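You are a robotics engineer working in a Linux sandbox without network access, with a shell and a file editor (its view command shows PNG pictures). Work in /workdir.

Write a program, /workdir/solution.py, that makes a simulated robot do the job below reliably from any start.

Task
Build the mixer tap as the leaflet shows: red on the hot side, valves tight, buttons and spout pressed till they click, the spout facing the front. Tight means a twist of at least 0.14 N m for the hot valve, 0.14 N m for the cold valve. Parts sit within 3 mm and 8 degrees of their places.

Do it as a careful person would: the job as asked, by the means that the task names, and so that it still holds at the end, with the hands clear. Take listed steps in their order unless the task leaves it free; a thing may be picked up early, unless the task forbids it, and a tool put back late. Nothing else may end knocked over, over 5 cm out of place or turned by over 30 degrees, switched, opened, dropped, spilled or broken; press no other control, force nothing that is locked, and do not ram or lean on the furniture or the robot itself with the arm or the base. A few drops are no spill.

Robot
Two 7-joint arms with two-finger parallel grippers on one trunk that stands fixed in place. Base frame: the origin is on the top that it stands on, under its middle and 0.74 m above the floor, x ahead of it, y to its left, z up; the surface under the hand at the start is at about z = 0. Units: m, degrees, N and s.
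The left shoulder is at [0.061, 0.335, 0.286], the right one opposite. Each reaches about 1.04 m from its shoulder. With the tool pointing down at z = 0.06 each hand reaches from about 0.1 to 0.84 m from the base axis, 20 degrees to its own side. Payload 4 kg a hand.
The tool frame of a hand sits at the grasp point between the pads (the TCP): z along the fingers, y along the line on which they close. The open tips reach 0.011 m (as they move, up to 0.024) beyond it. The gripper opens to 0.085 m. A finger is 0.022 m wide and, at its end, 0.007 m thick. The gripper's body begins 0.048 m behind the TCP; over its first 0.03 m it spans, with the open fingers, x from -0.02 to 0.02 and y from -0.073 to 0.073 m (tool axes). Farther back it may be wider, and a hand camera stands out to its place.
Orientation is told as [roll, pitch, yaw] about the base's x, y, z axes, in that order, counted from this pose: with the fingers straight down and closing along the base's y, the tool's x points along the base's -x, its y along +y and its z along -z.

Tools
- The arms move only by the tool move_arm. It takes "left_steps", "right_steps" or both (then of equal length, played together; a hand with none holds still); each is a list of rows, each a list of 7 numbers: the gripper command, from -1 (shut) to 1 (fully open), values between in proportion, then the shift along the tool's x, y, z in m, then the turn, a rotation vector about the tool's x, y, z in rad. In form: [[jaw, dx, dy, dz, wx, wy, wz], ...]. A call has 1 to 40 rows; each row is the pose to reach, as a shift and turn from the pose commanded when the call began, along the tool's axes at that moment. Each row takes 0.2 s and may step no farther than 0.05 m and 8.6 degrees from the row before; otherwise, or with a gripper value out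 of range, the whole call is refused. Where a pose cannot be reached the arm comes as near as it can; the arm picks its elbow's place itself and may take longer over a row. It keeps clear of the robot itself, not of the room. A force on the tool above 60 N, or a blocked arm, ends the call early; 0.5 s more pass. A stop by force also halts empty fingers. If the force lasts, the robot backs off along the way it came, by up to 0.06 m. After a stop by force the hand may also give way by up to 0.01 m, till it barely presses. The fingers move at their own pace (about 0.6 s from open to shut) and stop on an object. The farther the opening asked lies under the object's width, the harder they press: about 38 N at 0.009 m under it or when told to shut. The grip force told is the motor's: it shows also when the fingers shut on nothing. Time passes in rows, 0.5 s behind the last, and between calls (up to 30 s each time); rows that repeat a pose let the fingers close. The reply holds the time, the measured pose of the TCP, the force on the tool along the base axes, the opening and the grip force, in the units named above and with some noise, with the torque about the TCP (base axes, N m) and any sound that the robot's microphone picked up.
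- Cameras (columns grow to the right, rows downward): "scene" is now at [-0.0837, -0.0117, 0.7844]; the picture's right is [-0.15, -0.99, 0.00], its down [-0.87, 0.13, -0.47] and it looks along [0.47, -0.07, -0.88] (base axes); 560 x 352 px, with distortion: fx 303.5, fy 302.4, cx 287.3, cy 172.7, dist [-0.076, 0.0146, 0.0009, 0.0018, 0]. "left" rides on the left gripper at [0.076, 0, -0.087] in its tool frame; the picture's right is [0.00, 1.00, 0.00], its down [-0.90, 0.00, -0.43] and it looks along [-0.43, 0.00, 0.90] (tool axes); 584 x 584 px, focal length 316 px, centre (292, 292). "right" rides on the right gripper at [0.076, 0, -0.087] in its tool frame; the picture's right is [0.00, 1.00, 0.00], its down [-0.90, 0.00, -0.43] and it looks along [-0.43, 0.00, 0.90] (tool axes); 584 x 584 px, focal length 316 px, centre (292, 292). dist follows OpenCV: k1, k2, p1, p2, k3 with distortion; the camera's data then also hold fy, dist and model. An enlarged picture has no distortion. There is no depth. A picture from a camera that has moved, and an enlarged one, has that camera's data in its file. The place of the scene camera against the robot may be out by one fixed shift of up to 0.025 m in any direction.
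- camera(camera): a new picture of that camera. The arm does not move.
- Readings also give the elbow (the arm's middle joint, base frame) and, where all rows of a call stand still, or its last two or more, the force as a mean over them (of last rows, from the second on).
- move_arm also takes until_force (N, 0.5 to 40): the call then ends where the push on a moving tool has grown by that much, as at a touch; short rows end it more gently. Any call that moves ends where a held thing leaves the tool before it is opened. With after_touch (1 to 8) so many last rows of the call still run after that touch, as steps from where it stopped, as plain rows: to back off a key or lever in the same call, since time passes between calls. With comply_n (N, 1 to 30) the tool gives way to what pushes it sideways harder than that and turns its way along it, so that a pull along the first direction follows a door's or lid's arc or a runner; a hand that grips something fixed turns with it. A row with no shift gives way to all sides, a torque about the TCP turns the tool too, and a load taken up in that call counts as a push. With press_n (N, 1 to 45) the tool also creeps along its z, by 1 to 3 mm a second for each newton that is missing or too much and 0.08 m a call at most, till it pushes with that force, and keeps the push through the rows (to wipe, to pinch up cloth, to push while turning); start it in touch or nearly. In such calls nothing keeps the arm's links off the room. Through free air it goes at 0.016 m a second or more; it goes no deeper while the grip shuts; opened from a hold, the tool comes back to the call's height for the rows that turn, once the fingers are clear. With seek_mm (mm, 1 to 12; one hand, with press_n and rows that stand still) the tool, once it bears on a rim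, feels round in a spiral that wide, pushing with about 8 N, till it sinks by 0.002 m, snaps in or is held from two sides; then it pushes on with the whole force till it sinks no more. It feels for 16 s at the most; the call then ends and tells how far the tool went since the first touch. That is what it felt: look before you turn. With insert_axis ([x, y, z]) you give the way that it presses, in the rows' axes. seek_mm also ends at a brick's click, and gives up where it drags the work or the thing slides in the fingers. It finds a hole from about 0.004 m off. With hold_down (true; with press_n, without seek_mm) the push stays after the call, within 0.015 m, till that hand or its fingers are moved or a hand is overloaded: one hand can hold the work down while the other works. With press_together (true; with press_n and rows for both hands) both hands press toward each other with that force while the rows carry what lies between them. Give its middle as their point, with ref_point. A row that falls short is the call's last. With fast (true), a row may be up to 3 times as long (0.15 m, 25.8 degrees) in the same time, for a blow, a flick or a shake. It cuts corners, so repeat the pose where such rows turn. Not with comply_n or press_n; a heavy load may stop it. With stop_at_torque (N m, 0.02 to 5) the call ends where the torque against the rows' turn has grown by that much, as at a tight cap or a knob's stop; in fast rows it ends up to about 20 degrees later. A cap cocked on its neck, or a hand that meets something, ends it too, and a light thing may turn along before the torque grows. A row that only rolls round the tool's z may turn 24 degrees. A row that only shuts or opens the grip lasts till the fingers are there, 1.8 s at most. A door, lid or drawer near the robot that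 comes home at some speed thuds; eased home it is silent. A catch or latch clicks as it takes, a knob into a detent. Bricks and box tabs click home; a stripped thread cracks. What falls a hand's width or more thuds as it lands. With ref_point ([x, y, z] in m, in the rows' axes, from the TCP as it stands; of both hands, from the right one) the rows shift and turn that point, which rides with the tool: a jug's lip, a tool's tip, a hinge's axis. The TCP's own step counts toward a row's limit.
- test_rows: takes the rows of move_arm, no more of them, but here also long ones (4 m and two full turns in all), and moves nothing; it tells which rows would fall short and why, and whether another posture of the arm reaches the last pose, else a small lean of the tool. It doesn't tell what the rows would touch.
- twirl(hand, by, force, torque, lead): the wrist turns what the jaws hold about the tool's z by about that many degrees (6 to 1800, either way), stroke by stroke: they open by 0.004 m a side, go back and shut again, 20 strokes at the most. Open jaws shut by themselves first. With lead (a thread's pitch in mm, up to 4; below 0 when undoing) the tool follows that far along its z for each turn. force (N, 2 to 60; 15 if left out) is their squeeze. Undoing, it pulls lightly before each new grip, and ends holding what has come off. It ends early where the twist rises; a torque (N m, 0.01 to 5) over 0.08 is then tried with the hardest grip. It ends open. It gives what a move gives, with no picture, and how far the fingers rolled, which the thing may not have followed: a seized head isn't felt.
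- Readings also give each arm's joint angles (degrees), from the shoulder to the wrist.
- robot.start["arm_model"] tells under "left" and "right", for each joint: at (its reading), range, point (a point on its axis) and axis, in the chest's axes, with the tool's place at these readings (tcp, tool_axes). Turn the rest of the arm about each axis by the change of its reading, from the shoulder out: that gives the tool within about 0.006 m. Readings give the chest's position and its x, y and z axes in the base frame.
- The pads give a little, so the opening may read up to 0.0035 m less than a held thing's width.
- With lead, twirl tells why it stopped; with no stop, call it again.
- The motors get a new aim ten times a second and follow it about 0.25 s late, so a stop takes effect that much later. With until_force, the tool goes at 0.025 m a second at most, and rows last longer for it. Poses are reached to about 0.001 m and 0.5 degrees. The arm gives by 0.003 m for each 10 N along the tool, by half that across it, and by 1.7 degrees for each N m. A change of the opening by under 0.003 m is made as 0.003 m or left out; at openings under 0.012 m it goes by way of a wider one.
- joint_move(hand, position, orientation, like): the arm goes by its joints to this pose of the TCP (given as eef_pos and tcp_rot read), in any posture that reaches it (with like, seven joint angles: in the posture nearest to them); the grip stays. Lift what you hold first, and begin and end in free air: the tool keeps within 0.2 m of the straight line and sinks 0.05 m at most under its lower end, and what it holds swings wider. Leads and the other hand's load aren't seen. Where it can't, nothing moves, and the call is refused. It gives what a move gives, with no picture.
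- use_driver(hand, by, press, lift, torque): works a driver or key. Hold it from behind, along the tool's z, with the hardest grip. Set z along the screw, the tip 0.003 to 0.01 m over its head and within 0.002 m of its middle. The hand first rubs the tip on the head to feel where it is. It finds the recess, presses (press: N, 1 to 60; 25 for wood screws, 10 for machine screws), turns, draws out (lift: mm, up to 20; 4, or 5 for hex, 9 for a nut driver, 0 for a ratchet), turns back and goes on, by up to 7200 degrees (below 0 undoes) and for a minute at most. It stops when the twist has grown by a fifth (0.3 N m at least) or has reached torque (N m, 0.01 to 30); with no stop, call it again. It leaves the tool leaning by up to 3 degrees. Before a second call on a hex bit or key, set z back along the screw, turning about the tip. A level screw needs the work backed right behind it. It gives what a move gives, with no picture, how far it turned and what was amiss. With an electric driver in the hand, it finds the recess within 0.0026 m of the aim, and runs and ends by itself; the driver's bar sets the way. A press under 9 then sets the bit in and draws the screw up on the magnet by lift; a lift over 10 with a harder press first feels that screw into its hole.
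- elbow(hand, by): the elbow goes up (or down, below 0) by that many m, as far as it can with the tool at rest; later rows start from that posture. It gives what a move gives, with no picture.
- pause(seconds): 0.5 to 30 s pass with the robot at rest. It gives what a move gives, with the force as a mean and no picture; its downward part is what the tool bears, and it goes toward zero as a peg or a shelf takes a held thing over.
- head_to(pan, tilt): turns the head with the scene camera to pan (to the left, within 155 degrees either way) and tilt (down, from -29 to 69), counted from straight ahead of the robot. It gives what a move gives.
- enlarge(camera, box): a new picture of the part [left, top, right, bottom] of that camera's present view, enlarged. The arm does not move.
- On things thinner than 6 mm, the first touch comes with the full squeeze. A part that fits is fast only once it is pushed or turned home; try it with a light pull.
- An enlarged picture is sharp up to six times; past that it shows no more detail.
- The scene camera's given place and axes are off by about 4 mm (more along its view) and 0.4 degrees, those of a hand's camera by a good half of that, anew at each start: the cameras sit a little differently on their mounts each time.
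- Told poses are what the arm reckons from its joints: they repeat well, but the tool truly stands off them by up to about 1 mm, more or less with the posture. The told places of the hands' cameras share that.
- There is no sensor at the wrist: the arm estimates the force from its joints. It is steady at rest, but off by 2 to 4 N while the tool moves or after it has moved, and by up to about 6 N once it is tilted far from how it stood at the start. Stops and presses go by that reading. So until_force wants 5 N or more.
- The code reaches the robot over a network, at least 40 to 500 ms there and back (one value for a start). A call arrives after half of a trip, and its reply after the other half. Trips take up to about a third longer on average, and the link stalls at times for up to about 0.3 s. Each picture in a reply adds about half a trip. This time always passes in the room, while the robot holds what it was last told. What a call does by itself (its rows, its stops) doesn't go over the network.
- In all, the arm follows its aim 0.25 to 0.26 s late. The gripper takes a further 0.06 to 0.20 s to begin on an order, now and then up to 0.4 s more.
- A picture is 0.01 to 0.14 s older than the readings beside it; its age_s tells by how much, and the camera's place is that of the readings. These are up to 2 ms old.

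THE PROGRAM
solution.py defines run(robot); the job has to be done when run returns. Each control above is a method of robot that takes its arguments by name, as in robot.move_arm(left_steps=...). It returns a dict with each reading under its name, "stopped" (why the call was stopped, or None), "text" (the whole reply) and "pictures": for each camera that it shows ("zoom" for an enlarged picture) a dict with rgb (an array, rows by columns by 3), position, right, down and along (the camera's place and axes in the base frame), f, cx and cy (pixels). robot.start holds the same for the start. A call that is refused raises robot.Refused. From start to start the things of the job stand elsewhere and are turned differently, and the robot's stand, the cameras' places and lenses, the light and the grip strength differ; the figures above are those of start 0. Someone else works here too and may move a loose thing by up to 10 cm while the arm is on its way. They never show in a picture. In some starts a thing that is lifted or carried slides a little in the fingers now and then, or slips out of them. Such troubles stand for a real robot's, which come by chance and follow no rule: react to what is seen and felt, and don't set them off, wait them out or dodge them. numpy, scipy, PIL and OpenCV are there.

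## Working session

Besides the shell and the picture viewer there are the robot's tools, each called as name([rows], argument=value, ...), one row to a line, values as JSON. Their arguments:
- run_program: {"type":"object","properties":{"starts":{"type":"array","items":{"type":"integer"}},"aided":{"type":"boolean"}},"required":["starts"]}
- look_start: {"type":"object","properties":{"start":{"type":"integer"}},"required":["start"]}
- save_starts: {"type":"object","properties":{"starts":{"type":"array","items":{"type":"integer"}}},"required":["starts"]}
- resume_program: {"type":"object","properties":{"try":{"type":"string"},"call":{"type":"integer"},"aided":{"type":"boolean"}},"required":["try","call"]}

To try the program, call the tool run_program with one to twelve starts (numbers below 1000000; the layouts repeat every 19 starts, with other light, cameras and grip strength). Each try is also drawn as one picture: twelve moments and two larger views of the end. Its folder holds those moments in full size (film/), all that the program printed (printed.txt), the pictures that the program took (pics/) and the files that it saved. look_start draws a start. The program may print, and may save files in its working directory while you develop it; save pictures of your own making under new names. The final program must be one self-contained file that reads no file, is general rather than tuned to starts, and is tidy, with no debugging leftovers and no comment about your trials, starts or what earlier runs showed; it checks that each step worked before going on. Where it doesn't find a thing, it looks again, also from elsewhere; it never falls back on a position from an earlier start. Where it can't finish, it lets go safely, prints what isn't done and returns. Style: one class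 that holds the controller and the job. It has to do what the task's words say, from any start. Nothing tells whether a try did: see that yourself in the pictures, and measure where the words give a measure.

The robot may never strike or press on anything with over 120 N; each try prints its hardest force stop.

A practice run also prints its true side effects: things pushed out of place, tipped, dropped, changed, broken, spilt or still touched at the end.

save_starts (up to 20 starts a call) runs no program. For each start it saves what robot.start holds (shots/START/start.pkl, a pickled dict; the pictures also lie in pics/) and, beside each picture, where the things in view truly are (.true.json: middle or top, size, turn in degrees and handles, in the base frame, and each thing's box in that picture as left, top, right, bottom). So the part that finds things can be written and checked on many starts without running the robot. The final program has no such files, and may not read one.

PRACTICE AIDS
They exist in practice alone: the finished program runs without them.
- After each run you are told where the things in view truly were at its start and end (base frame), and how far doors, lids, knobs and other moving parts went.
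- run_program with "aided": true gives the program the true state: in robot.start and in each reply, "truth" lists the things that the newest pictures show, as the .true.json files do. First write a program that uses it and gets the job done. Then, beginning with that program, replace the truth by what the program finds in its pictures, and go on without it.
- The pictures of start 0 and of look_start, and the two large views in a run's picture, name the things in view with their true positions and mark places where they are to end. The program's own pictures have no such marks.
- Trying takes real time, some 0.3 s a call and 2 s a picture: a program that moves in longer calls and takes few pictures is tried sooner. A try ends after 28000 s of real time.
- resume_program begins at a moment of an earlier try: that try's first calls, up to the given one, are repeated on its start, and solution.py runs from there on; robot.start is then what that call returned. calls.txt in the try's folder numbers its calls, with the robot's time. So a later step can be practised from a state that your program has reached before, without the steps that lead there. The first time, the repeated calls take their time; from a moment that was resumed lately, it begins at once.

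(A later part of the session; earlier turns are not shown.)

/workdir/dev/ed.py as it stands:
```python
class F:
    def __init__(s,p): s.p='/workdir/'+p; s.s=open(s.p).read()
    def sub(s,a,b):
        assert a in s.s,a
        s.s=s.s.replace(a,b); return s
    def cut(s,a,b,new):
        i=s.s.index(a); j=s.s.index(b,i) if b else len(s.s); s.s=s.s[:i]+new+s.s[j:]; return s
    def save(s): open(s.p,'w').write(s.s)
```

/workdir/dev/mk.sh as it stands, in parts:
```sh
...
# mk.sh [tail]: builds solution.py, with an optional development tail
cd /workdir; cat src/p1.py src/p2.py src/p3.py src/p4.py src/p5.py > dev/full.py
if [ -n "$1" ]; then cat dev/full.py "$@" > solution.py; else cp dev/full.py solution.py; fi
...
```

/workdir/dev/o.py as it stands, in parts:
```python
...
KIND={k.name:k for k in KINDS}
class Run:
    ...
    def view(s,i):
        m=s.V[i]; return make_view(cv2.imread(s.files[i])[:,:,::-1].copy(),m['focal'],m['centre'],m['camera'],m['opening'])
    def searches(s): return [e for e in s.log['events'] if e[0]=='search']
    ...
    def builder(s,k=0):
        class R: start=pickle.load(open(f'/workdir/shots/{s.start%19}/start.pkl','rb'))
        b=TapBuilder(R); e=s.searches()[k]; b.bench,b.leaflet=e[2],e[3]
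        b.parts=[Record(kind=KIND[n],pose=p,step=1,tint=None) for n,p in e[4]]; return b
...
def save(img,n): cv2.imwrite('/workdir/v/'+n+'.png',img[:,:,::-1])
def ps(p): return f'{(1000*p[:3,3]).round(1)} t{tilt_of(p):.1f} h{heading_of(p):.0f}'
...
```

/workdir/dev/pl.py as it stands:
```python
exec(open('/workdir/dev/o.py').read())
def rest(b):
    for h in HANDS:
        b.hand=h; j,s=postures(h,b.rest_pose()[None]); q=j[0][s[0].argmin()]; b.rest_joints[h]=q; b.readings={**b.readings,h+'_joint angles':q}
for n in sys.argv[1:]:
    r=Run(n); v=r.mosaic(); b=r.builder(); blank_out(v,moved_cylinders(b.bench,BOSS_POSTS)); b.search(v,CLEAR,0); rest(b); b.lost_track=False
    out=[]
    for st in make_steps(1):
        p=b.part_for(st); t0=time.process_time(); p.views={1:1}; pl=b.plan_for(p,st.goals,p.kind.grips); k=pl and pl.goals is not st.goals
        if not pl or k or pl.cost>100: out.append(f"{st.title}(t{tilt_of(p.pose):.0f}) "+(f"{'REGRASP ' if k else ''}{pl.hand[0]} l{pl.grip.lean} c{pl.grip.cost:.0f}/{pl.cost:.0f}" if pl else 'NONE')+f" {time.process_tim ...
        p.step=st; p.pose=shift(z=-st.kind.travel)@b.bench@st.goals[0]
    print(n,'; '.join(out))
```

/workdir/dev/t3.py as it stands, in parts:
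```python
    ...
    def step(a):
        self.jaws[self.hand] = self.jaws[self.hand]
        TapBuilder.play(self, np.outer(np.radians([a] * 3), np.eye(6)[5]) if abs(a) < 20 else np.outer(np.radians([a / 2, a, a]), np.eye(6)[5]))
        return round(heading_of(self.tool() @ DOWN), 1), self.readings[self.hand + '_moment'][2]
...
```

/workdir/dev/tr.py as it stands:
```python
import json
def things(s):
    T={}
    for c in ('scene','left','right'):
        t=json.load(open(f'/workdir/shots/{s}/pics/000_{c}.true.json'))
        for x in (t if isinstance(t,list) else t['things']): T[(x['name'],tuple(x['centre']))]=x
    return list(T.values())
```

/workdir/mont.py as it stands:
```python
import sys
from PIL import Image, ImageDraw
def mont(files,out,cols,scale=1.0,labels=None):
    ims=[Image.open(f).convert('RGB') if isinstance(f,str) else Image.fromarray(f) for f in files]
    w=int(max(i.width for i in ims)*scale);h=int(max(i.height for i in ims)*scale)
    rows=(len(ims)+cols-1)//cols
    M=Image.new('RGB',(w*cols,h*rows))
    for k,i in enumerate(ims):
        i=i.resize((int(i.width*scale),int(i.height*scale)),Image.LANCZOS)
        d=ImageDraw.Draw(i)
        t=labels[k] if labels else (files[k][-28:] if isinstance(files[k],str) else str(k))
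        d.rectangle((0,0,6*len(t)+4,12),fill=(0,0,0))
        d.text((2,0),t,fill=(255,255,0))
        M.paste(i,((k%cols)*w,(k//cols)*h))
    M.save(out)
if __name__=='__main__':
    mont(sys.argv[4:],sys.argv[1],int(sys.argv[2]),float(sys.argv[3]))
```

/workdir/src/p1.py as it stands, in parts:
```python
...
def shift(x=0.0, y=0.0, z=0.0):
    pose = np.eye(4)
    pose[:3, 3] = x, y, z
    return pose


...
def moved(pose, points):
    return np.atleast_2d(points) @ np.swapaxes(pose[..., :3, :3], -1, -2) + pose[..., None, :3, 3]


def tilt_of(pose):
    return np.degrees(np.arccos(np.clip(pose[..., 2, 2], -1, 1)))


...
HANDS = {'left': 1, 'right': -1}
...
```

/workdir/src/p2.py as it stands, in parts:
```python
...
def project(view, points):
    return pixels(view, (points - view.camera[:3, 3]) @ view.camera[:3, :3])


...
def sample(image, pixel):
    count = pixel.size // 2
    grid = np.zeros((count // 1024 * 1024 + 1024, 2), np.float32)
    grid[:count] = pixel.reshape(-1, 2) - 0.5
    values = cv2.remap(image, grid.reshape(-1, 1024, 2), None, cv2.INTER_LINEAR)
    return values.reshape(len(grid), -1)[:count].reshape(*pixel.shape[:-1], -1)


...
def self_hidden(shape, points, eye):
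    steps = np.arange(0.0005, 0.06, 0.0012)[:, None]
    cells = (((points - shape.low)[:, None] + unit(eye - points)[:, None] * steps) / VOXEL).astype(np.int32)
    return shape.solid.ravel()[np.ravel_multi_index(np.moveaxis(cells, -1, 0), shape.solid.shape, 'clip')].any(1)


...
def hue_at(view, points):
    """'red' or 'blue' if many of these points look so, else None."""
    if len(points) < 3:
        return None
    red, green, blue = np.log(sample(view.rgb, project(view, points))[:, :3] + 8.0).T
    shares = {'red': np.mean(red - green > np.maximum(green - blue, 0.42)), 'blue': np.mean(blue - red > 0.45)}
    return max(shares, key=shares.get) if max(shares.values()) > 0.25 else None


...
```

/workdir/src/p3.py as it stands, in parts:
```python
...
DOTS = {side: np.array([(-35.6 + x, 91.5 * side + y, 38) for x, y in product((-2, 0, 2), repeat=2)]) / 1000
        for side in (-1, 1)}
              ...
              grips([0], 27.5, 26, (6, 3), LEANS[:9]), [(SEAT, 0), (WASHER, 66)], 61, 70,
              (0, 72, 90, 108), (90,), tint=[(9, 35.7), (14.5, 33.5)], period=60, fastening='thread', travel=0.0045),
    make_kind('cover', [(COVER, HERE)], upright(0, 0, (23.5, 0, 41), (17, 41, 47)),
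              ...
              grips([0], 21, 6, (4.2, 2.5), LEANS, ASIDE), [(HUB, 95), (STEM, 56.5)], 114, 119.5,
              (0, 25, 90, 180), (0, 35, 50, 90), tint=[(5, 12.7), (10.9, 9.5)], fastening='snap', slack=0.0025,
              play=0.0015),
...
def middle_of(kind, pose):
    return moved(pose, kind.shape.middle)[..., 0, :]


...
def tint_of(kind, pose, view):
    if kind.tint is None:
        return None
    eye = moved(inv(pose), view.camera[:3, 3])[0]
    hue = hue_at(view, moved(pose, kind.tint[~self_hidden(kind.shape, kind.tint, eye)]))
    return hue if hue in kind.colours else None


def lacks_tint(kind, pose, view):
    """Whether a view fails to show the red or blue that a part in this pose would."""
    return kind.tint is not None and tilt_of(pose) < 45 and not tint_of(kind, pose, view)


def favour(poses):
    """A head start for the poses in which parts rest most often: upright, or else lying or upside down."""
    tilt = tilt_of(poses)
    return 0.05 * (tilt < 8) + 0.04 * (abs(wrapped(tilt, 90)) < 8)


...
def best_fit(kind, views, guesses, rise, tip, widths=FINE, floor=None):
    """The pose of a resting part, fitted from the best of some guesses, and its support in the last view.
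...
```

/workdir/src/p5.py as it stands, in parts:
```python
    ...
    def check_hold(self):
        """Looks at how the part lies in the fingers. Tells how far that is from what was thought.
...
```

```bash
cd /workdir && cat > dev/h1.py <<'E'
exec(open('/workdir/dev/o.py').read())
_fit=fit; FITS=[]
def fit(*a):
    r=_fit(*a); FITS.append(round(float(np.mean(r[1])),2)); return r
for n in sys.argv[1:]:
    r=Run(n); b=r.builder(); prev=None
    for i,m in enumerate(r.V):
        if m['who']=='locate' and 'found' in m:
            k=KIND[m['found'][0]]
            if lacks_tint(k,m['found'][1],r.view(i)) and m['found'][2]>0.5: print('   lacks tint',i,k.name,round(m['found'][2],2))
        if m['who']!='check_hold' or m['held'][0]=='spout': continue
        k=KIND[m['held'][0]]; b.tool=lambda h=None:m['tool']; b.opening=lambda h=None:m['opening']; b.close_up=lambda *a:r.view(i)
        b.held=Record(part=Record(kind=k,tint=None),in_hand=m['held'][1],as_taken=m['held'][1]); FITS.clear(); t0=time.process_time()
        d=b.check_hold(); p=m['tool']@b.held.in_hand
        T=[t for t in m['truth'] or [] if k.name in t['name'].split()[-1]]; t=min(T,key=lambda t:norm(middle_of(k,p)-t['centre'])) if T else None
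        e=1000*(middle_of(k,p)-t['centre']) if t else np.zeros(3)
        if d>0.0015 or not b.held.in_sight or norm(e)>1.8 or b.held.as_taken is b.held.in_hand: print(n,i,k.name,f'op {1000*m["opening"]:.0f} moved {1000*d:.1f}',b.held.in_sight,FITS,'err',e.round(1),f'tilt {tilt_of(p):.0f}',t and t['tilt'],f'{time.process_time()-t0:.1f}s')
E
export OPENBLAS_NUM_THREADS=1; (python3 dev/h1.py 013_start0 013_start8 012_start0 & python3 dev/h1.py 013_start16 012_start8 012_start16; wait)
```

```text
013_start16 19 washer op 33 moved 1.5 True [0.7, 0.62, 0.46, 0.69, 0.7] err [ 1.2 -0.7 -0.3] tilt 1 1 0.2s
013_start16 25 washer op 34 moved 3.0 True [0.73, 0.71, 0.65, 0.74, 0.47] err [ 0.2  0.  -0.1] tilt 5 6 0.2s
013_start16 31 valve op 28 moved 1.5 True [0.79, 0.79, 0.78, 0.68, 0.54] err [-0.1  0.1 -0.4] tilt 2 1 0.2s
   lacks tint 34 valve 0.8
013_start16 62 handle op 36 moved 2.1 True [0.53, 0.49, 0.52, 0.53, 0.27] err [ 1.2 -1.2  0.5] tilt 3 3 0.2s
   lacks tint 71 button 0.81
   lacks tint 72 button 0.83
012_start8 19 washer op 33 moved 3.4 True [0.7, 0.68, 0.42, 0.56, 0.7] err [-0.6  0.3 -0.6] tilt 6 6 0.2s
012_start8 22 washer op 33 moved 2.2 True [0.71, 0.6, 0.68, 0.42, 0.71] err [-0.1 -0.2  0.4] tilt 3 3 0.2s
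012_start8 33 washer op 34 moved 2.0 True [0.79, 0.79, 0.78, 0.79, 0.75] err [ 0.   0.5 -0.3] tilt 4 4 0.2s
   lacks tint 42 valve 0.63
012_start8 50 cover op 46 moved 4.9 True [0.74, 0.21, 0.22, 0.23, 0.25] err [-0.4 -1.9  3.3] tilt 1 2 0.2s
012_start8 52 cover op 46 moved 3.2 True [0.74, 0.23, 0.26, 0.17, 0.22] err [-0.8 -1.1  2.8] tilt 1 2 0.2s
012_start8 53 cover op 46 moved 2.8 True [0.71, 0.44, 0.73, 0.23, 0.73] err [-0.8 -1.9  3.3] tilt 0 1 0.2s
012_start8 55 cover op 46 moved 3.3 True [0.74, 0.43, 0.75, 0.75, 0.76] err [-0.1 -1.1  2.6] tilt 1 2 0.2s
012_start8 56 cover op 46 moved 4.4 True [0.72, 0.75, 0.42, 0.27, 0.45] err [-0.  -1.8  4.4] tilt 1 2 0.2s
012_start8 57 cover op 46 moved 3.5 True [0.73, 0.43, 0.74, 0.75, 0.75] err [ 0.1 -1.6  3.2] tilt 1 2 0.2s
012_start8 58 cover op 46 moved 2.8 True [0.75, 0.77, 0.76, 0.76, 0.49] err [ 0.8 -1.1  3.2] tilt 2 1 0.2s
012_start8 61 cover op 46 moved 5.8 True [0.73, 0.2, 0.25, 0.24, 0.25] err [-0.7 -1.6  3.7] tilt 2 3 0.1s
012_start8 63 cover op 46 moved 3.7 True [0.75, 0.23, 0.21, 0.43, 0.22] err [-1.  -1.7  3.2] tilt 2 3 0.1s
012_start8 64 cover op 46 moved 3.5 True [0.72, 0.22, 0.74, 0.22, 0.74] err [-0.8 -1.6  3.2] tilt 0 1 0.1s
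012_start8 66 cover op 46 moved 3.5 True [0.74, 0.41, 0.24, 0.24, 0.76] err [-0.8 -1.7  3.9] tilt 1 2 0.1s
012_start8 67 cover op 46 moved 4.9 True [0.72, 0.43, 0.76, 0.76, 0.24] err [-0.8 -2.3  4.1] tilt 2 2 0.2s
012_start8 68 cover op 46 moved 3.9 True [0.74, 0.43, 0.76, 0.24, 0.76] err [ 0.2 -1.3  3.3] tilt 1 2 0.2s
012_start8 69 cover op 46 moved 3.2 True [0.74, 0.76, 0.76, 0.76, 0.48] err [ 0.4 -1.4  3.2] tilt 3 2 0.1s
012_start8 71 cover op 46 moved 5.6 True [0.74, 0.19, 0.22, 0.24, 0.23] err [-0.4 -2.2  3.3] tilt 2 3 0.2s
012_start8 73 cover op 46 moved 3.5 True [0.76, 0.23, 0.18, 0.2, 0.21] err [-1.4 -2.2  3.6] tilt 2 2 0.2s
012_start8 74 cover op 46 moved 4.7 True [0.74, 0.19, 0.24, 0.22, 0.23] err [-1.4 -2.1  4.5] tilt 1 2 0.2s
012_start8 75 cover op 46 moved 3.7 True [0.76, 0.24, 0.21, 0.18, 0.22] err [ 0.  -1.5  3.8] tilt 2 2 0.2s
012_start8 76 cover op 46 moved 3.4 True [0.74, 0.2, 0.19, 0.21, 0.23] err [ 0.2 -1.8  3.1] tilt 1 1 0.2s
012_start8 78 cover op 46 moved 3.9 True [0.76, 0.43, 0.24, 0.77, 0.24] err [ 0.  -1.6  3.8] tilt 1 2 0.2s
012_start8 79 cover op 46 moved 3.3 True [0.75, 0.76, 0.76, 0.76, 0.47] err [ 1.1 -1.9  3.8] tilt 3 2 0.2s
012_start8 80 cover op 46 moved 5.0 True [0.73, 0.76, 0.76, 0.49, 0.76] err [ 1.5 -2.1  4.8] tilt 1 0 0.2s
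012_start8 82 cover op 46 moved 5.7 True [0.75, 0.2, 0.24, 0.24, 0.23] err [-0.7 -2.8  3.3] tilt 2 3 0.2s
012_start8 84 cover op 46 moved 3.7 True [0.76, 0.24, 0.21, 0.18, 0.22] err [-1.1 -2.2  3.4] tilt 1 2 0.2s
012_start8 85 cover op 46 moved 3.4 True [0.73, 0.19, 0.21, 0.21, 0.2] err [-0.7 -2.4  3.1] tilt 0 1 0.2s
012_start8 87 cover op 46 moved 3.9 True [0.75, 0.43, 0.22, 0.77, 0.18] err [ 0.2 -1.7  3.2] tilt 1 2 0.2s
012_start8 88 cover op 46 moved 3.3 True [0.75, 0.76, 0.76, 0.76, 0.48] err [ 0.9 -2.   3.7] tilt 3 2 0.1s
012_start16 30 valve op 28 moved 1.5 True [0.8, 0.8, 0.78, 0.54, 0.59] err [ 0.4 -0.2 -0.1] tilt 1 0 0.2s
   lacks tint 33 valve 0.58
012_start16 43 cover op 46 moved 7.6 True [0.57, 0.72, 0.58, 0.72, 0.72] err [ 0.5  0.  -0.3] tilt 90 91 0.2s
012_start16 44 cover op 46 moved 1.8 True [0.71, 0.71, 0.59, 0.71, 0.71] err [ 2.3 -0.2  0.9] tilt 89 90 0.1s
012_start16 48 cover op 47 moved 1.4 True [0.73, 0.6, 0.55, 0.73, 0.73] err [ 1.8 -1.   0.9] tilt 89 90 0.1s
012_start16 49 cover op 47 moved 6.8 True [0.59, 0.73, 0.73, 0.73, 0.6] err [ 1.  -0.8 -0.2] tilt 90 91 0.1s
012_start16 50 cover op 47 moved 13.4 True [0.49, 0.74, 0.61, 0.74, 0.61] err [ 0.1 -0.8 -0.5] tilt 94 95 0.2s
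012_start16 54 cover op 46 moved 2.0 True [0.73, 0.73, 0.59, 0.73, 0.59] err [ 1.6 -0.6  1. ] tilt 89 90 0.1s
012_start16 55 cover op 46 moved 8.4 True [0.57, 0.73, 0.73, 0.72, 0.73] err [ 0.5 -0.4 -1. ] tilt 90 91 0.1s
012_start16 56 cover op 46 moved 2.2 True [0.72, 0.72, 0.59, 0.72, 0.44] err [ 2.5 -0.2  1.6] tilt 89 90 0.1s
012_start16 60 cover op 46 moved 1.7 True [0.74, 0.74, 0.59, 0.74, 0.74] err [ 1.8 -0.4  0.2] tilt 89 90 0.1s
012_start16 61 cover op 46 moved 8.4 True [0.57, 0.74, 0.74, 0.59, 0.74] err [ 0.7 -0.9 -1.2] tilt 90 91 0.1s
012_start16 62 cover op 46 moved 2.2 True [0.74, 0.74, 0.59, 0.74, 0.74] err [ 2.4 -1.1  0.7] tilt 90 91 0.1s
013_start0 23 washer op 33 moved 1.6 True [0.71, 0.6, 0.69, 0.46, 0.71] err [-0.7 -0.4 -0.5] tilt 2 2 0.2s
013_start0 28 washer op 34 moved 2.3 True [0.74, 0.66, 0.72, 0.49, 0.74] err [-1.8 -0.1  0.1] tilt 4 4 0.2s
013_start0 30 washer op 34 moved 0.2 True [0.71, 0.66, 0.66, 0.41, 0.37] err [-1.9 -0.6 -0.5] tilt 0 0 0.2s
013_start0 33 valve op 8 moved 33.6 True [0.01, 0.64, 0.44, 0.44, 0.64] err [-0.6  1.2  4.5] tilt 29 3 0.1s
013_start0 34 valve op 8 moved 0.9 True [0.53, 0.32, 0.32, 0.56, 0.38] err [ 0.1 -0.4 20.2] tilt 1 26 0.1s
013_start0 35 valve op 8 moved 1.1 True [0.53, 0.36, 0.58, 0.33, 0.42] err [ 0.5 -0.6 16.2] tilt 1 27 0.1s
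013_start0 37 valve op 8 moved 19.5 True [0.61, 0.68, 0.67, 0.64, 0.71] err [-1.3  0.7  3.2] tilt 25 25 0.1s
013_start0 38 valve op 8 moved 2.1 True [0.69, 0.7, 0.69, 0.72, 0.66] err [ 0.9 -0.4  9.4] tilt 1 35 0.1s
013_start0 39 valve op 8 moved 7.9 True [0.7, 0.77, 0.75, 0.77, 0.7] err [-1.6  0.6  0.3] tilt 9 8 0.1s
013_start0 40 valve op 8 moved 0.4 True [0.76, 0.77, 0.73, 0.66, 0.7] err [-1.8  0.6  0.3] tilt 0 1 0.1s
013_start0 42 valve op 8 moved 1.0 True [0.66, 0.61, 0.65, 0.4, 0.56] err [-2.5  0.2  1.2] tilt 1 1 0.1s
013_start0 59 cover op 46 moved 1.4 True [0.61, 0.33, 0.33, 0.34, 0.4] err [-2.4 -0.   0.2] tilt 1 0 0.2s
013_start0 61 cover op 46 moved 0.5 True [0.59, 0.4, 0.37, 0.37, 0.39] err [-2.2  0.2  0.1] tilt 0 1 0.2s
013_start0 65 handle op 36 moved 1.6 True [0.68, 0.67, 0.67, 0.68, 0.43] err [-1.8 -0.4  0.5] tilt 2 1 0.2s
013_start0 67 handle op 36 moved 0.5 True [0.66, 0.65, 0.63, 0.36, 0.66] err [-1.8  0.5 -0.1] tilt 0 1 0.2s
013_start8 19 washer op 33 moved 4.7 True [0.71, 0.42, 0.55, 0.67, 0.71] err [-0.4 -0.6  0.7] tilt 8 9 0.2s
   lacks tint 23 washer 0.63
   lacks tint 24 washer 0.67
   lacks tint 25 washer 0.65
013_start8 36 washer op 34 moved 4.5 True [0.73, 0.71, 0.66, 0.73, 0.73] err [-0.1  0.5  0.1] tilt 7 8 0.2s
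013_start8 116 washer op 33 moved 2.5 True [0.79, 0.76, 0.72, 0.78, 0.56] err [-0.5  0.9  0.6] tilt 3 3 0.1s
   lacks tint 125 valve 0.79
012_start0 28 washer op 34 moved 2.5 True [0.75, 0.67, 0.51, 0.75, 0.73] err [-1.6  0.3  0.2] tilt 2 2 0.1s
012_start0 33 valve op 28 moved 0.9 True [0.81, 0.81, 0.82, 0.79, 0.8] err [-1.9  0.8 -0.2] tilt 1 0 0.1s
   lacks tint 36 valve 0.64
012_start0 45 cover op 46 moved 1.7 True [0.74, 0.74, 0.74, 0.73, 0.74] err [-1.4 -0.   0.7] tilt 1 2 0.2s
012_start0 46 cover op 46 moved 4.1 True [0.72, 0.74, 0.74, 0.43, 0.74] err [-2.  -1.8  3.5] tilt 1 2 0.2s
012_start0 48 cover op 46 moved 9.6 True [0.51, 0.72, 0.72, 0.43, 0.73] err [-1.4 -0.   0.3] tilt 2 3 0.1s
012_start0 49 cover op 46 moved 2.0 True [0.75, 0.74, 0.75, 0.75, 0.74] err [-0.8 -0.8  1.8] tilt 1 2 0.2s
012_start0 50 cover op 46 moved 3.7 True [0.72, 0.74, 0.74, 0.42, 0.74] err [-1.7 -1.2  3.2] tilt 1 2 0.2s
012_start0 51 cover op 46 moved 7.4 True [0.68, 0.72, 0.72, 0.72, 0.72] err [-1.1 -2.5  4.5] tilt 1 2 0.1s
012_start0 52 cover op 46 moved 2.4 True [0.73, 0.73, 0.73, 0.73, 0.73] err [-1.3 -1.3  2.1] tilt 1 2 0.1s
012_start0 53 cover op 46 moved 4.0 True [0.72, 0.74, 0.74, 0.74, 0.44] err [-1.5 -1.6  3.7] tilt 1 2 0.1s
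012_start0 55 cover op 46 moved 2.4 True [0.73, 0.74, 0.74, 0.74, 0.74] err [-1.4 -0.7  1.7] tilt 1 2 0.1s
012_start0 56 cover op 46 moved 4.0 True [0.72, 0.74, 0.74, 0.74, 0.74] err [-0.8 -2.1  4. ] tilt 2 2 0.1s
012_start0 57 cover op 46 moved 2.4 True [0.73, 0.74, 0.74, 0.74, 0.74] err [-1.  -1.2  2. ] tilt 1 2 0.2s
012_start0 58 cover op 46 moved 2.4 True [0.71, 0.77, 0.76, 0.77, 0.77] err [-0.   4.7  2.7] tilt 25 23 0.2s
012_start0 59 cover op 46 moved 1.6 True [0.74, 0.76, 0.76, 0.76, 0.76] err [-0.9  2.9  1.9] tilt 24 23 0.2s
012_start0 60 cover op 46 moved 10.2 True [0.67, 0.74, 0.76, 0.75, 0.75] err [-1.2  0.3  0. ] tilt 23 22 0.1s
012_start0 65 cover op 47 moved 2.5 True [0.7, 0.7, 0.7, 0.7, 0.7] err [-2.4 -1.2  1.9] tilt 1 2 0.2s
012_start0 67 cover op 47 moved 4.1 True [0.73, 0.74, 0.74, 0.74, 0.74] err [-2.2 -1.8  3.3] tilt 1 2 0.2s
012_start0 68 cover op 47 moved 1.2 True [0.74, 0.74, 0.74, 0.75, 0.75] err [-1.7 -0.1  1.3] tilt 1 1 0.2s
012_start0 69 cover op 47 moved 3.5 True [0.74, 0.75, 0.74, 0.75, 0.75] err [-2.3 -1.4  3. ] tilt 1 2 0.2s
012_start0 70 cover op 47 moved 3.8 True [0.69, 0.69, 0.69, 0.69, 0.7] err [-2.8 -1.   3.3] tilt 1 1 0.2s
012_start0 71 cover op 47 moved 1.3 True [0.71, 0.71, 0.72, 0.71, 0.71] err [-1.4  0.2  1.4] tilt 1 1 0.1s
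012_start0 72 cover op 47 moved 3.3 True [0.7, 0.7, 0.41, 0.7, 0.7] err [-2.3 -1.4  3. ] tilt 1 2 0.1s
012_start0 74 cover op 47 moved 4.6 True [0.72, 0.74, 0.74, 0.74, 0.74] err [-2.5 -1.4  3.2] tilt 2 3 0.1s
012_start0 75 cover op 47 moved 1.4 True [0.74, 0.74, 0.74, 0.74, 0.73] err [-1.6  0.2  1. ] tilt 1 2 0.1s
012_start0 76 cover op 47 moved 3.4 True [0.73, 0.74, 0.73, 0.74, 0.74] err [-2.7 -1.4  2.8] tilt 1 2 0.1s
012_start0 77 cover op 47 moved 4.4 True [0.73, 0.74, 0.74, 0.74, 0.74] err [1.2 0.1 3.3] tilt 22 22 0.2s
012_start0 78 cover op 47 moved 1.6 True [0.77, 0.76, 0.76, 0.76, 0.76] err [0.  0.9 1.6] tilt 22 22 0.1s
012_start0 79 cover op 47 moved 4.1 True [0.75, 0.75, 0.75, 0.75, 0.75] err [0.4 0.5 2.5] tilt 23 23 0.2s
012_start0 86 cover op 47 moved 3.5 True [0.72, 0.73, 0.73, 0.73, 0.73] err [-2.7 -1.6  2.3] tilt 2 2 0.1s
012_start0 87 cover op 47 moved 4.9 True [0.71, 0.73, 0.73, 0.73, 0.73] err [-3.3 -1.2  3.3] tilt 2 3 0.2s
012_start0 95 cover op 47 moved 2.3 True [0.74, 0.74, 0.73, 0.44, 0.73] err [-1.3 -1.2  1.4] tilt 1 2 0.2s
012_start0 96 cover op 47 moved 3.9 True [0.73, 0.73, 0.44, 0.74, 0.73] err [-1.3 -2.2  3.2] tilt 2 2 0.2s
012_start0 97 cover op 47 moved 2.2 True [0.74, 0.74, 0.73, 0.44, 0.74] err [-0.7 -0.5  2.3] tilt 1 2 0.2s
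012_start0 98 cover op 47 moved 3.5 True [0.71, 0.71, 0.45, 0.72, 0.71] err [-1.1 -2.2  3.3] tilt 1 2 0.2s
012_start0 100 cover op 47 moved 5.0 True [0.71, 0.73, 0.73, 0.73, 0.43] err [-0.6 -2.3  3.7] tilt 1 2 0.2s
012_start0 101 cover op 47 moved 2.2 True [0.73, 0.73, 0.44, 0.72, 0.73] err [-0.7 -0.8  1.9] tilt 1 2 0.2s
012_start0 102 cover op 47 moved 3.8 True [0.71, 0.72, 0.73, 0.44, 0.72] err [-0.9 -1.9  2.9] tilt 1 2 0.2s
012_start0 103 cover op 47 moved 4.0 True [0.4, 0.31, 0.32, 0.39, 0.26] err [-0.9 -5.2  5.1] tilt 4 20 0.2s
012_start0 104 cover op 46 moved 0.0 False [0.28, 0.2, 0.27, 0.22, 0.22] err [ 6.5 -7.3  8.8] tilt 0 58 0.2s
012_start0 110 cover op 46 moved 13.9 True [0.62, 0.91, 0.9, 0.91, 0.91] err [-0.8  0.2 -1.2] tilt 0 2 0.2s
012_start0 111 cover op 46 moved 9.9 True [0.74, 0.92, 0.91, 0.91, 0.75] err [-0.9  0.2  0.6] tilt 1 1 0.2s
012_start0 113 cover op 46 moved 6.9 True [0.85, 0.91, 0.92, 0.91, 0.91] err [-0.7  1.   2.6] tilt 1 1 0.2s
012_start0 114 cover op 46 moved 1.7 True [0.48, 0.31, 0.21, 0.36, 0.13] err [-7.5  7.5  1.5] tilt 91 89 0.2s
012_start0 115 cover op 46 moved 2.8 True [0.48, 0.4, 0.31, 0.44, 0.17] err [-8.6  9.3 -0.6] tilt 91 93 0.2s
```

```bash
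cd /workdir && cat > dev/h2.py <<'E'
exec(open('/workdir/dev/o.py').read())
ims=[]
for a in sys.argv[1:]:
    n,i=a.split(':'); r=Run(n); i=int(i); v=r.view(i); m=r.V[i]; k=KIND[m['found'][0]]; pose=m['found'][1]
    eye = moved(inv(pose), v.camera[:3, 3])[0]; P=project(v,moved(pose, k.tint[~self_hidden(k.shape, k.tint, eye)]))
    c=np.log(sample(v.rgb,P)[:,:3]+8.0); print(a,k.name,'r-g',np.sort(c[:,0]-c[:,1]).round(2)[::-3],'b-r',np.sort(c[:,2]-c[:,0]).round(2)[::-3])
    im=v.rgb.copy()
    for p in P: cv2.circle(im,tuple(int(x) for x in p),2,(0,255,0),-1)
    ims.append(cv2.resize(im,(400,400)))
save(np.hstack(ims),'a')
E
export OPENBLAS_NUM_THREADS=1; python3 dev/h2.py 013_start16:34 013_start16:71 013_start8:125 012_start8:42
```

```text
013_start16:34 valve r-g [ 0.29  0.15  0.02  0.   -0.02 -0.04 -0.06 -0.09 -0.11 -0.17 -0.25] b-r [ 0.61  0.49  0.36  0.33  0.25  0.19  0.15 -0.06 -0.07 -0.36 -0.66]
013_start16:71 button r-g [ 0.05  0.02  0.   -0.04 -0.07 -0.08 -0.1  -0.12 -0.13 -0.16 -0.18 -0.19] b-r [ 0.54  0.53  0.5   0.43  0.32  0.29  0.25  0.16  0.07 -0.05 -0.08 -0.11]
013_start8:125 valve r-g [ 0.32  0.02  0.    0.   -0.01 -0.04 -0.06 -0.08 -0.11 -0.16 -0.22] b-r [ 0.55  0.51  0.34  0.3   0.2   0.17  0.   -0.03 -0.07 -0.08 -0.67]
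012_start8:42 valve r-g [ 0.41  0.25  0.18 -0.01 -0.02 -0.05 -0.06 -0.07 -0.08 -0.09 -0.25] b-r [ 0.61  0.31  0.26  0.25  0.24  0.23  0.   -0.05 -0.35 -0.63 -0.83]
```

View /workdir/v/a.png

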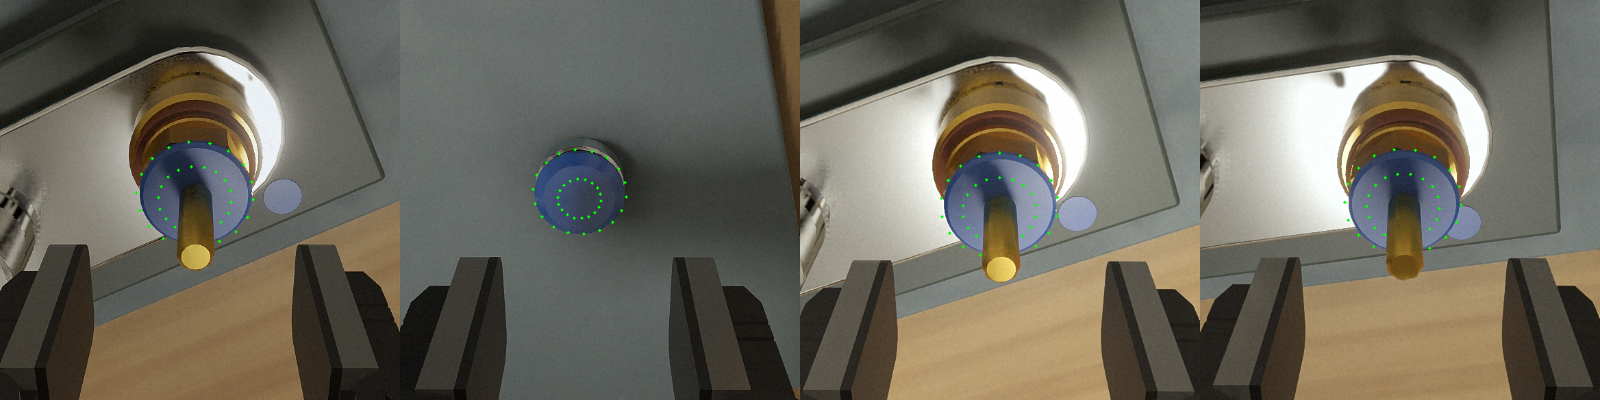

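```bash
cd /workdir && cat > dev/h3.py <<'E'
exec(open('/workdir/dev/o.py').read())
import collections; S=collections.defaultdict(list)
def stat(k,pose,v):
    eye = moved(inv(pose), v.camera[:3, 3])[0]; P=project(v,moved(pose, k.tint[~self_hidden(k.shape, k.tint, eye)]))
    r,g,b=np.log(sample(v.rgb,P)[:,:3]+8.0).T
    return [np.percentile(x,70) for x in (r-g,np.minimum(r-g,2*(r-g)-(g-b)),b-r,b-g)]
for d in sorted(glob.glob('/workdir/runs/0*')):
    n=d.split('/')[-1]
    try: r=Run(n)
    except Exception as e: continue
    for i,m in enumerate(r.V):
        if m.get('who') in('locate','check_hold') and 'found' in m and m['found'][2]>0.55:
            k=KIND[m['found'][0]]
            if k.tint is None or tilt_of(m['found'][1])>45: continue
            s=stat(k,m['found'][1],r.view(i)); S[k.name,'red' if s[0]>s[2] else 'blue'].append(s)
            if k.name=='washer' and s[1]<0.5: print(n,i,np.round(s,2))
        if 'place' in m and m['who']=='check_place' and m['place'][0] in('washer','button','valve'):
            k=KIND[{'valve':'washer'}.get(m['place'][0],m['place'][0])]; p=m['place'][1]@shift(z=k.home); v=r.view(i)
            S['place',m['place'][0]].append(stat(k,p,v))
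            if k.name=='button': q,se=best_fit(k,[v],[p],0.004,0.2); print('bare hub as button',n,i,round(se,2),ps(inv(p)@q))
for k,s in S.items(): print(k,len(s),'min',np.min(s,0),'med',np.median(s,0),'max',np.max(s,0))
E
export OPENBLAS_NUM_THREADS=1; sed -i 's/tint=\[(9, 35.7), (14.5, 33.5)\]/tint=[(7, 35.5), (11.5, 35.5), (14.3, 33.5)]/; s/tint=\[(5, 12.7), (10.9, 9.5)\]/tint=[(5, 12.7), (9.3, 11.6), (10.7, 9.7)]/' src/p3.py; python3 dev/h3.py
```

```text
012_start0 22 [ 0.5   0.5  -0.88 -0.39]
012_start0 27 [ 0.47  0.47 -0.82 -0.36]
012_start0 28 [ 0.49  0.49 -0.81 -0.33]
012_start0 30 [ 0.49  0.49 -0.8  -0.34]
012_start0 31 [ 0.47  0.47 -0.84 -0.37]
012_start8 18 [ 0.45  0.45 -0.78 -0.34]
012_start8 19 [ 0.5   0.5  -0.76 -0.31]
012_start8 20 [ 0.48  0.48 -0.74 -0.31]
012_start8 21 [ 0.45  0.45 -0.77 -0.34]
012_start8 22 [ 0.49  0.49 -0.74 -0.3 ]
012_start8 24 [ 0.48  0.48 -0.75 -0.31]
012_start8 25 [ 0.49  0.49 -0.75 -0.3 ]
012_start8 26 [ 0.45  0.45 -0.78 -0.33]
012_start8 27 [ 0.45  0.45 -0.78 -0.34]
012_start8 28 [ 0.48  0.48 -0.74 -0.31]
012_start8 30 [ 0.47  0.47 -0.75 -0.3 ]
012_start8 31 [ 0.43  0.43 -0.77 -0.34]
013_start0 22 [ 0.49  0.49 -0.87 -0.4 ]
013_start0 27 [ 0.47  0.47 -0.82 -0.37]
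013_start0 28 [ 0.48  0.48 -0.81 -0.34]
013_start0 31 [ 0.49  0.49 -0.85 -0.37]
bare hub as button 013_start16 68 0.55 [  1.3   1.3 -13.3] t0.0 h-0
bare hub as button 013_start16 74 0.56 [  0.8  -0.2 -10.4] t0.0 h-0
013_start8 19 [ 0.5   0.5  -0.75 -0.31]
013_start8 20 [ 0.47  0.47 -0.76 -0.31]
013_start8 22 [ 0.45  0.45 -0.75 -0.3 ]
013_start8 23 [ 0.12 -0.5  -0.73 -0.65]
013_start8 24 [ 0.12 -0.5  -0.71 -0.64]
013_start8 25 [ 0.07 -0.3  -0.42 -0.38]
013_start8 114 [ 0.47  0.47 -0.74 -0.28]
013_start8 115 [ 0.47  0.47 -0.75 -0.28]
013_start8 119 [ 0.5   0.5  -0.8  -0.35]
013_start8 120 [ 0.48  0.48 -0.7  -0.28]
bare hub as button 013_start8 153 0.54 [  0.7   1.5 -13. ] t0.0 h0
bare hub as button 013_start8 158 0.55 [  1.2  -0.9 -12.8] t0.0 h0
('washer', 'red') 69 min [ 0.07 -0.5  -1.09 -0.65] med [ 0.51  0.51 -0.84 -0.36] max [ 0.65  0.65 -0.42 -0.28]
('place', 'washer') 14 min [ 0.12 -0.49 -1.14 -0.91] med [ 0.24 -0.44 -1.02 -0.84] max [ 0.33 -0.12 -0.12 -0.12]
('valve', 'blue') 31 min [-0.24 -0.24  0.26  0.19] med [-0.06 -0.08  0.59  0.37] max [ 0.04 -0.02  1.01  0.5 ]
('place', 'valve') 13 min [ 0.22 -0.46 -1.08 -0.88] med [ 0.49  0.49 -0.87 -0.37] max [ 0.59  0.59 -0.63 -0.27]
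('valve', 'red') 24 min [ 0.95  0.95 -1.32 -0.25] med [ 1.14  1.14 -1.08 -0.2 ] max [ 1.29  1.29 -0.9  -0.1 ]
('button', 'red') 8 min [ 0.81  0.81 -0.76 -0.16] med [ 0.93  0.93 -0.61 -0.13] max [ 1.28  1.28 -0.43 -0.06]
('place', 'button') 4 min [ 0.02 -0.06 -0.23 -0.14] med [ 0.06 -0.   -0.11 -0.1 ] max [ 0.17  0.11 -0.03 -0.06]
('button', 'blue') 9 min [-0.16 -0.18  0.25  0.23] med [-0.06 -0.06  0.45  0.31] max [0.01 0.01 0.7  0.4 ]
```

```bash
cd /workdir && cat > dev/h4.py <<'E'
exec(open('/workdir/dev/o.py').read())
rows=[]
for d in sorted(glob.glob('/workdir/runs/0*')):
    n=d.split('/')[-1]
    try: r=Run(n)
    except Exception as e: continue
    out={}
    for i,m in enumerate(r.V[:20]):
        if m.get('bench') is None or m['name'] in out: continue
        v=r.view(i); P=project(v,moved(m['bench'],np.array([(x,y,0.012) for x in (-0.058,-0.052,0.055,0.06) for y in np.arange(-0.1,0.1,0.01)])))
        P=P[(P>5).all(1)&(P<np.array(v.rgb.shape[1::-1])-5).all(1)]
        if len(P)<10: continue
        a,g,b=np.median(np.log(sample(v.rgb,P)[:,:3]+8.0),0); out[m['name']]=np.round([a-g,b-g,b-a],2)
    print(n,out)
E
export OPENBLAS_NUM_THREADS=1; python3 dev/h4.py | sed 's/array//g'
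```

```text
009_start0 {'right': ([-0.07, -0.06,  0.01]), 'left': ([-0.05, -0.04,  0.01]), 'scene': ([-0.06, -0.03,  0.03])}
009_start1 {'right': ([-0.09,  0.01,  0.09]), 'left': ([-0.09,  0.03,  0.12]), 'scene': ([-0.05,  0.01,  0.06])}
009_start10 {'right': ([-0.05, -0.08, -0.03]), 'left': ([-0.04, -0.03,  0.01]), 'scene': ([-0.03, -0.07, -0.04])}
009_start16 {'right': ([-0.04, -0.03,  0.01]), 'left': ([ 0.01, -0.07, -0.09]), 'scene': ([-0.06, -0.04,  0.01])}
010_start13 {'right': ([-0.09, -0.11, -0.02]), 'left': ([-0.11,  0.  ,  0.11]), 'scene': ([-0.09, -0.01,  0.08])}
010_start14 {'right': ([-0.05,  0.01,  0.06]), 'left': ([-0.02, -0.  ,  0.02]), 'scene': ([-0.06,  0.01,  0.06])}
010_start15 {'right': ([-0.02, -0.06, -0.04]), 'left': ([ 0.  , -0.06, -0.06]), 'scene': ([-0.02, -0.05, -0.03])}
010_start17 {'right': ([-0.05, -0.06, -0.01]), 'left': ([-0.1 , -0.  ,  0.09]), 'scene': ([-0.07, -0.02,  0.05])}
010_start2 {'right': ([-0.04, -0.11, -0.08]), 'left': ([ 0.01, -0.02, -0.03]), 'scene': ([-0.05, -0.01,  0.04])}
010_start3 {'right': ([-0.09,  0.02,  0.11]), 'left': ([-0.04, -0.01,  0.03]), 'scene': ([-0.04,  0.  ,  0.04])}
010_start4 {'right': ([-0.12,  0.06,  0.18]), 'left': ([-0.08,  0.02,  0.1 ]), 'scene': ([-0.09,  0.05,  0.14])}
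010_start7 {'right': ([-0.05, -0.04,  0.01]), 'left': ([-0.01, -0.03, -0.02]), 'scene': ([-0.07, -0.01,  0.06])}
011_start8 {'right': ([-0.04, -0.03,  0.01]), 'left': ([-0.09,  0.01,  0.1 ]), 'scene': ([ 0.01, -0.04, -0.05])}
012_start0 {'right': ([-0.07, -0.06,  0.01]), 'left': ([-0.05, -0.05,  0.  ]), 'scene': ([-0.06, -0.03,  0.03])}
012_start16 {'right': ([-0.04, -0.02,  0.02]), 'left': ([ 0.01, -0.07, -0.08]), 'scene': ([-0.06, -0.06,  0.  ])}
012_start8 {'right': ([-0.05, -0.03,  0.02]), 'left': ([-0.09,  0.  ,  0.1 ]), 'scene': ([ 0.01, -0.05, -0.06])}
013_start0 {'right': ([-0.07, -0.06,  0.01]), 'left': ([-0.05, -0.05,  0.01]), 'scene': ([-0.06, -0.03,  0.03])}
013_start16 {'right': ([-0.05, -0.03,  0.02]), 'left': ([ 0.01, -0.06, -0.07]), 'scene': ([-0.06, -0.05,  0.01])}
013_start8 {'right': ([-0.05, -0.03,  0.02]), 'left': ([-0.08,  0.01,  0.09]), 'scene': ([ 0.01, -0.04, -0.05])}
```

```bash
cd /workdir && cat > /tmp/e.py <<'E'
exec(open('/workdir/dev/ed.py').read())
F('src/p2.py').sub("shares = {'red': np.mean(red - green > np.maximum(green - blue, 0.42)), 'blue': np.mean(blue - red > 0.45)}",
"shares = {'red': np.mean(red - green > np.maximum(0.3, 0.15 + 0.5 * (green - blue))),\n              'blue': np.mean(2 * blue - red - green > 0.5)}").save()
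f=F('src/p3.py')
f.cut("def lacks_tint","def favour",'''def mere_rim(kind, pose, view):
    """Whether a washer in this pose lacks its colour. The rims of the bare seat and rest look much like one."""
    return kind.name == 'washer' and not tint_of(kind, pose, view)


''').save()
F('src/p5.py').sub("lacks_tint","mere_rim").sub("if step.kind.name == 'valve' and mere_rim(","if step.below and mere_rim(").save()
F('dev/h1.py').sub("lacks_tint","mere_rim").save()
E
python3 /tmp/e.py; export OPENBLAS_NUM_THREADS=1; cat > dev/h5.py <<'E'
exec(open('/workdir/dev/o.py').read())
import collections; S=collections.Counter()
for d in sorted(glob.glob('/workdir/runs/0*')):
    n=d.split('/')[-1]
    try: r=Run(n)
    except Exception as e: continue
    for i,m in enumerate(r.V):
        if m.get('who') in('locate','check_hold') and 'found' in m and m['found'][2]>0.55 and m['truth']:
            k=KIND[m['found'][0]]
            if k.tint is None: continue
            T=[t for t in m['truth'] if k.name in t['name']]; t=min(T,key=lambda t:norm(middle_of(k,m['found'][1])-t['centre'])) if T else None
            S[t['name'] if t and norm(middle_of(k,m['found'][1])-t['centre'])<0.008 else 'false '+k.name,tint_of(k,m['found'][1],r.view(i))]+=1
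        if 'place' in m and m['who']=='check_place' and m['place'][0] in('washer','valve'):
            k=KIND['washer']; S['place for',m['place'][0],tint_of(k,m['place'][1]@shift(z=k.home),r.view(i))]+=1
        if m.get('who')=='calibrate': S['dot',m['name'],hue_at(r.view(i),moved(r.searches()[0][2],DOTS[HANDS[m['name']]]))]+=1
for k in sorted(S,key=str): print(k,S[k])
E
python3 dev/h5.py & (python3 dev/pl.py 009_start0 009_start1 009_start10 009_start16 010_start2 010_start3 010_start4 010_start7 010_start13 010_start14 010_start15 010_start17 013_start8) ; wait
```

```text
('cold button', 'blue') 9
('cold valve', 'blue') 28
('cold valve', None) 1
('dot', 'left', 'red') 76
('dot', 'right', 'blue') 76
('false valve', 'blue') 2
('false washer', None) 3
('fibre washer', 'red') 66
('hot button', 'red') 8
('hot valve', 'red') 24
('place for', 'valve', 'red') 12
('place for', 'valve', None) 1
('place for', 'washer', None) 14
009_start0 spout(t90) REGRASP l l65 c122/167 20.4s
009_start1 hot cover(t85) l l-65 c98/168 0.7s; spout(t91) REGRASP l l65 c122/167 21.5s
009_start10 hot cover(t90) l l80 c120/230 0.5s; cold cover(t17) r l45 c68/115 0.5s; hot handle(t147) NONE 1.1s; spout(t90) r l-32 c48/207 0.9s
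009_start16 hot cover(t86) l l-65 c98/159 0.4s; cold cover(t90) REGRASP r l-135 c135/175 6.2s; spout(t90) REGRASP l l65 c122/167 18.5s
010_start2 cold handle(t149) REGRASP r l115 c165/255 10.0s; spout(t91) l l40 c85/177 0.4s
010_start3 spout(t90) l l40 c85/176 0.3s
010_start4 spout(t90) r l-65 c162/359 1.5s
010_start7 cold cover(t42) r l45 c68/119 0.4s; spout(t90) l l40 c85/177 0.4s
010_start13 spout(t90) r l40 c85/229 0.8s
010_start14 spout(t90) r l40 c85/228 0.6s
010_start15 spout(t91) l l40 c85/178 0.3s
010_start17 spout(t90) r l40 c85/228 0.7s
013_start8 spout(t91) l l40 c85/177 0.3s
```

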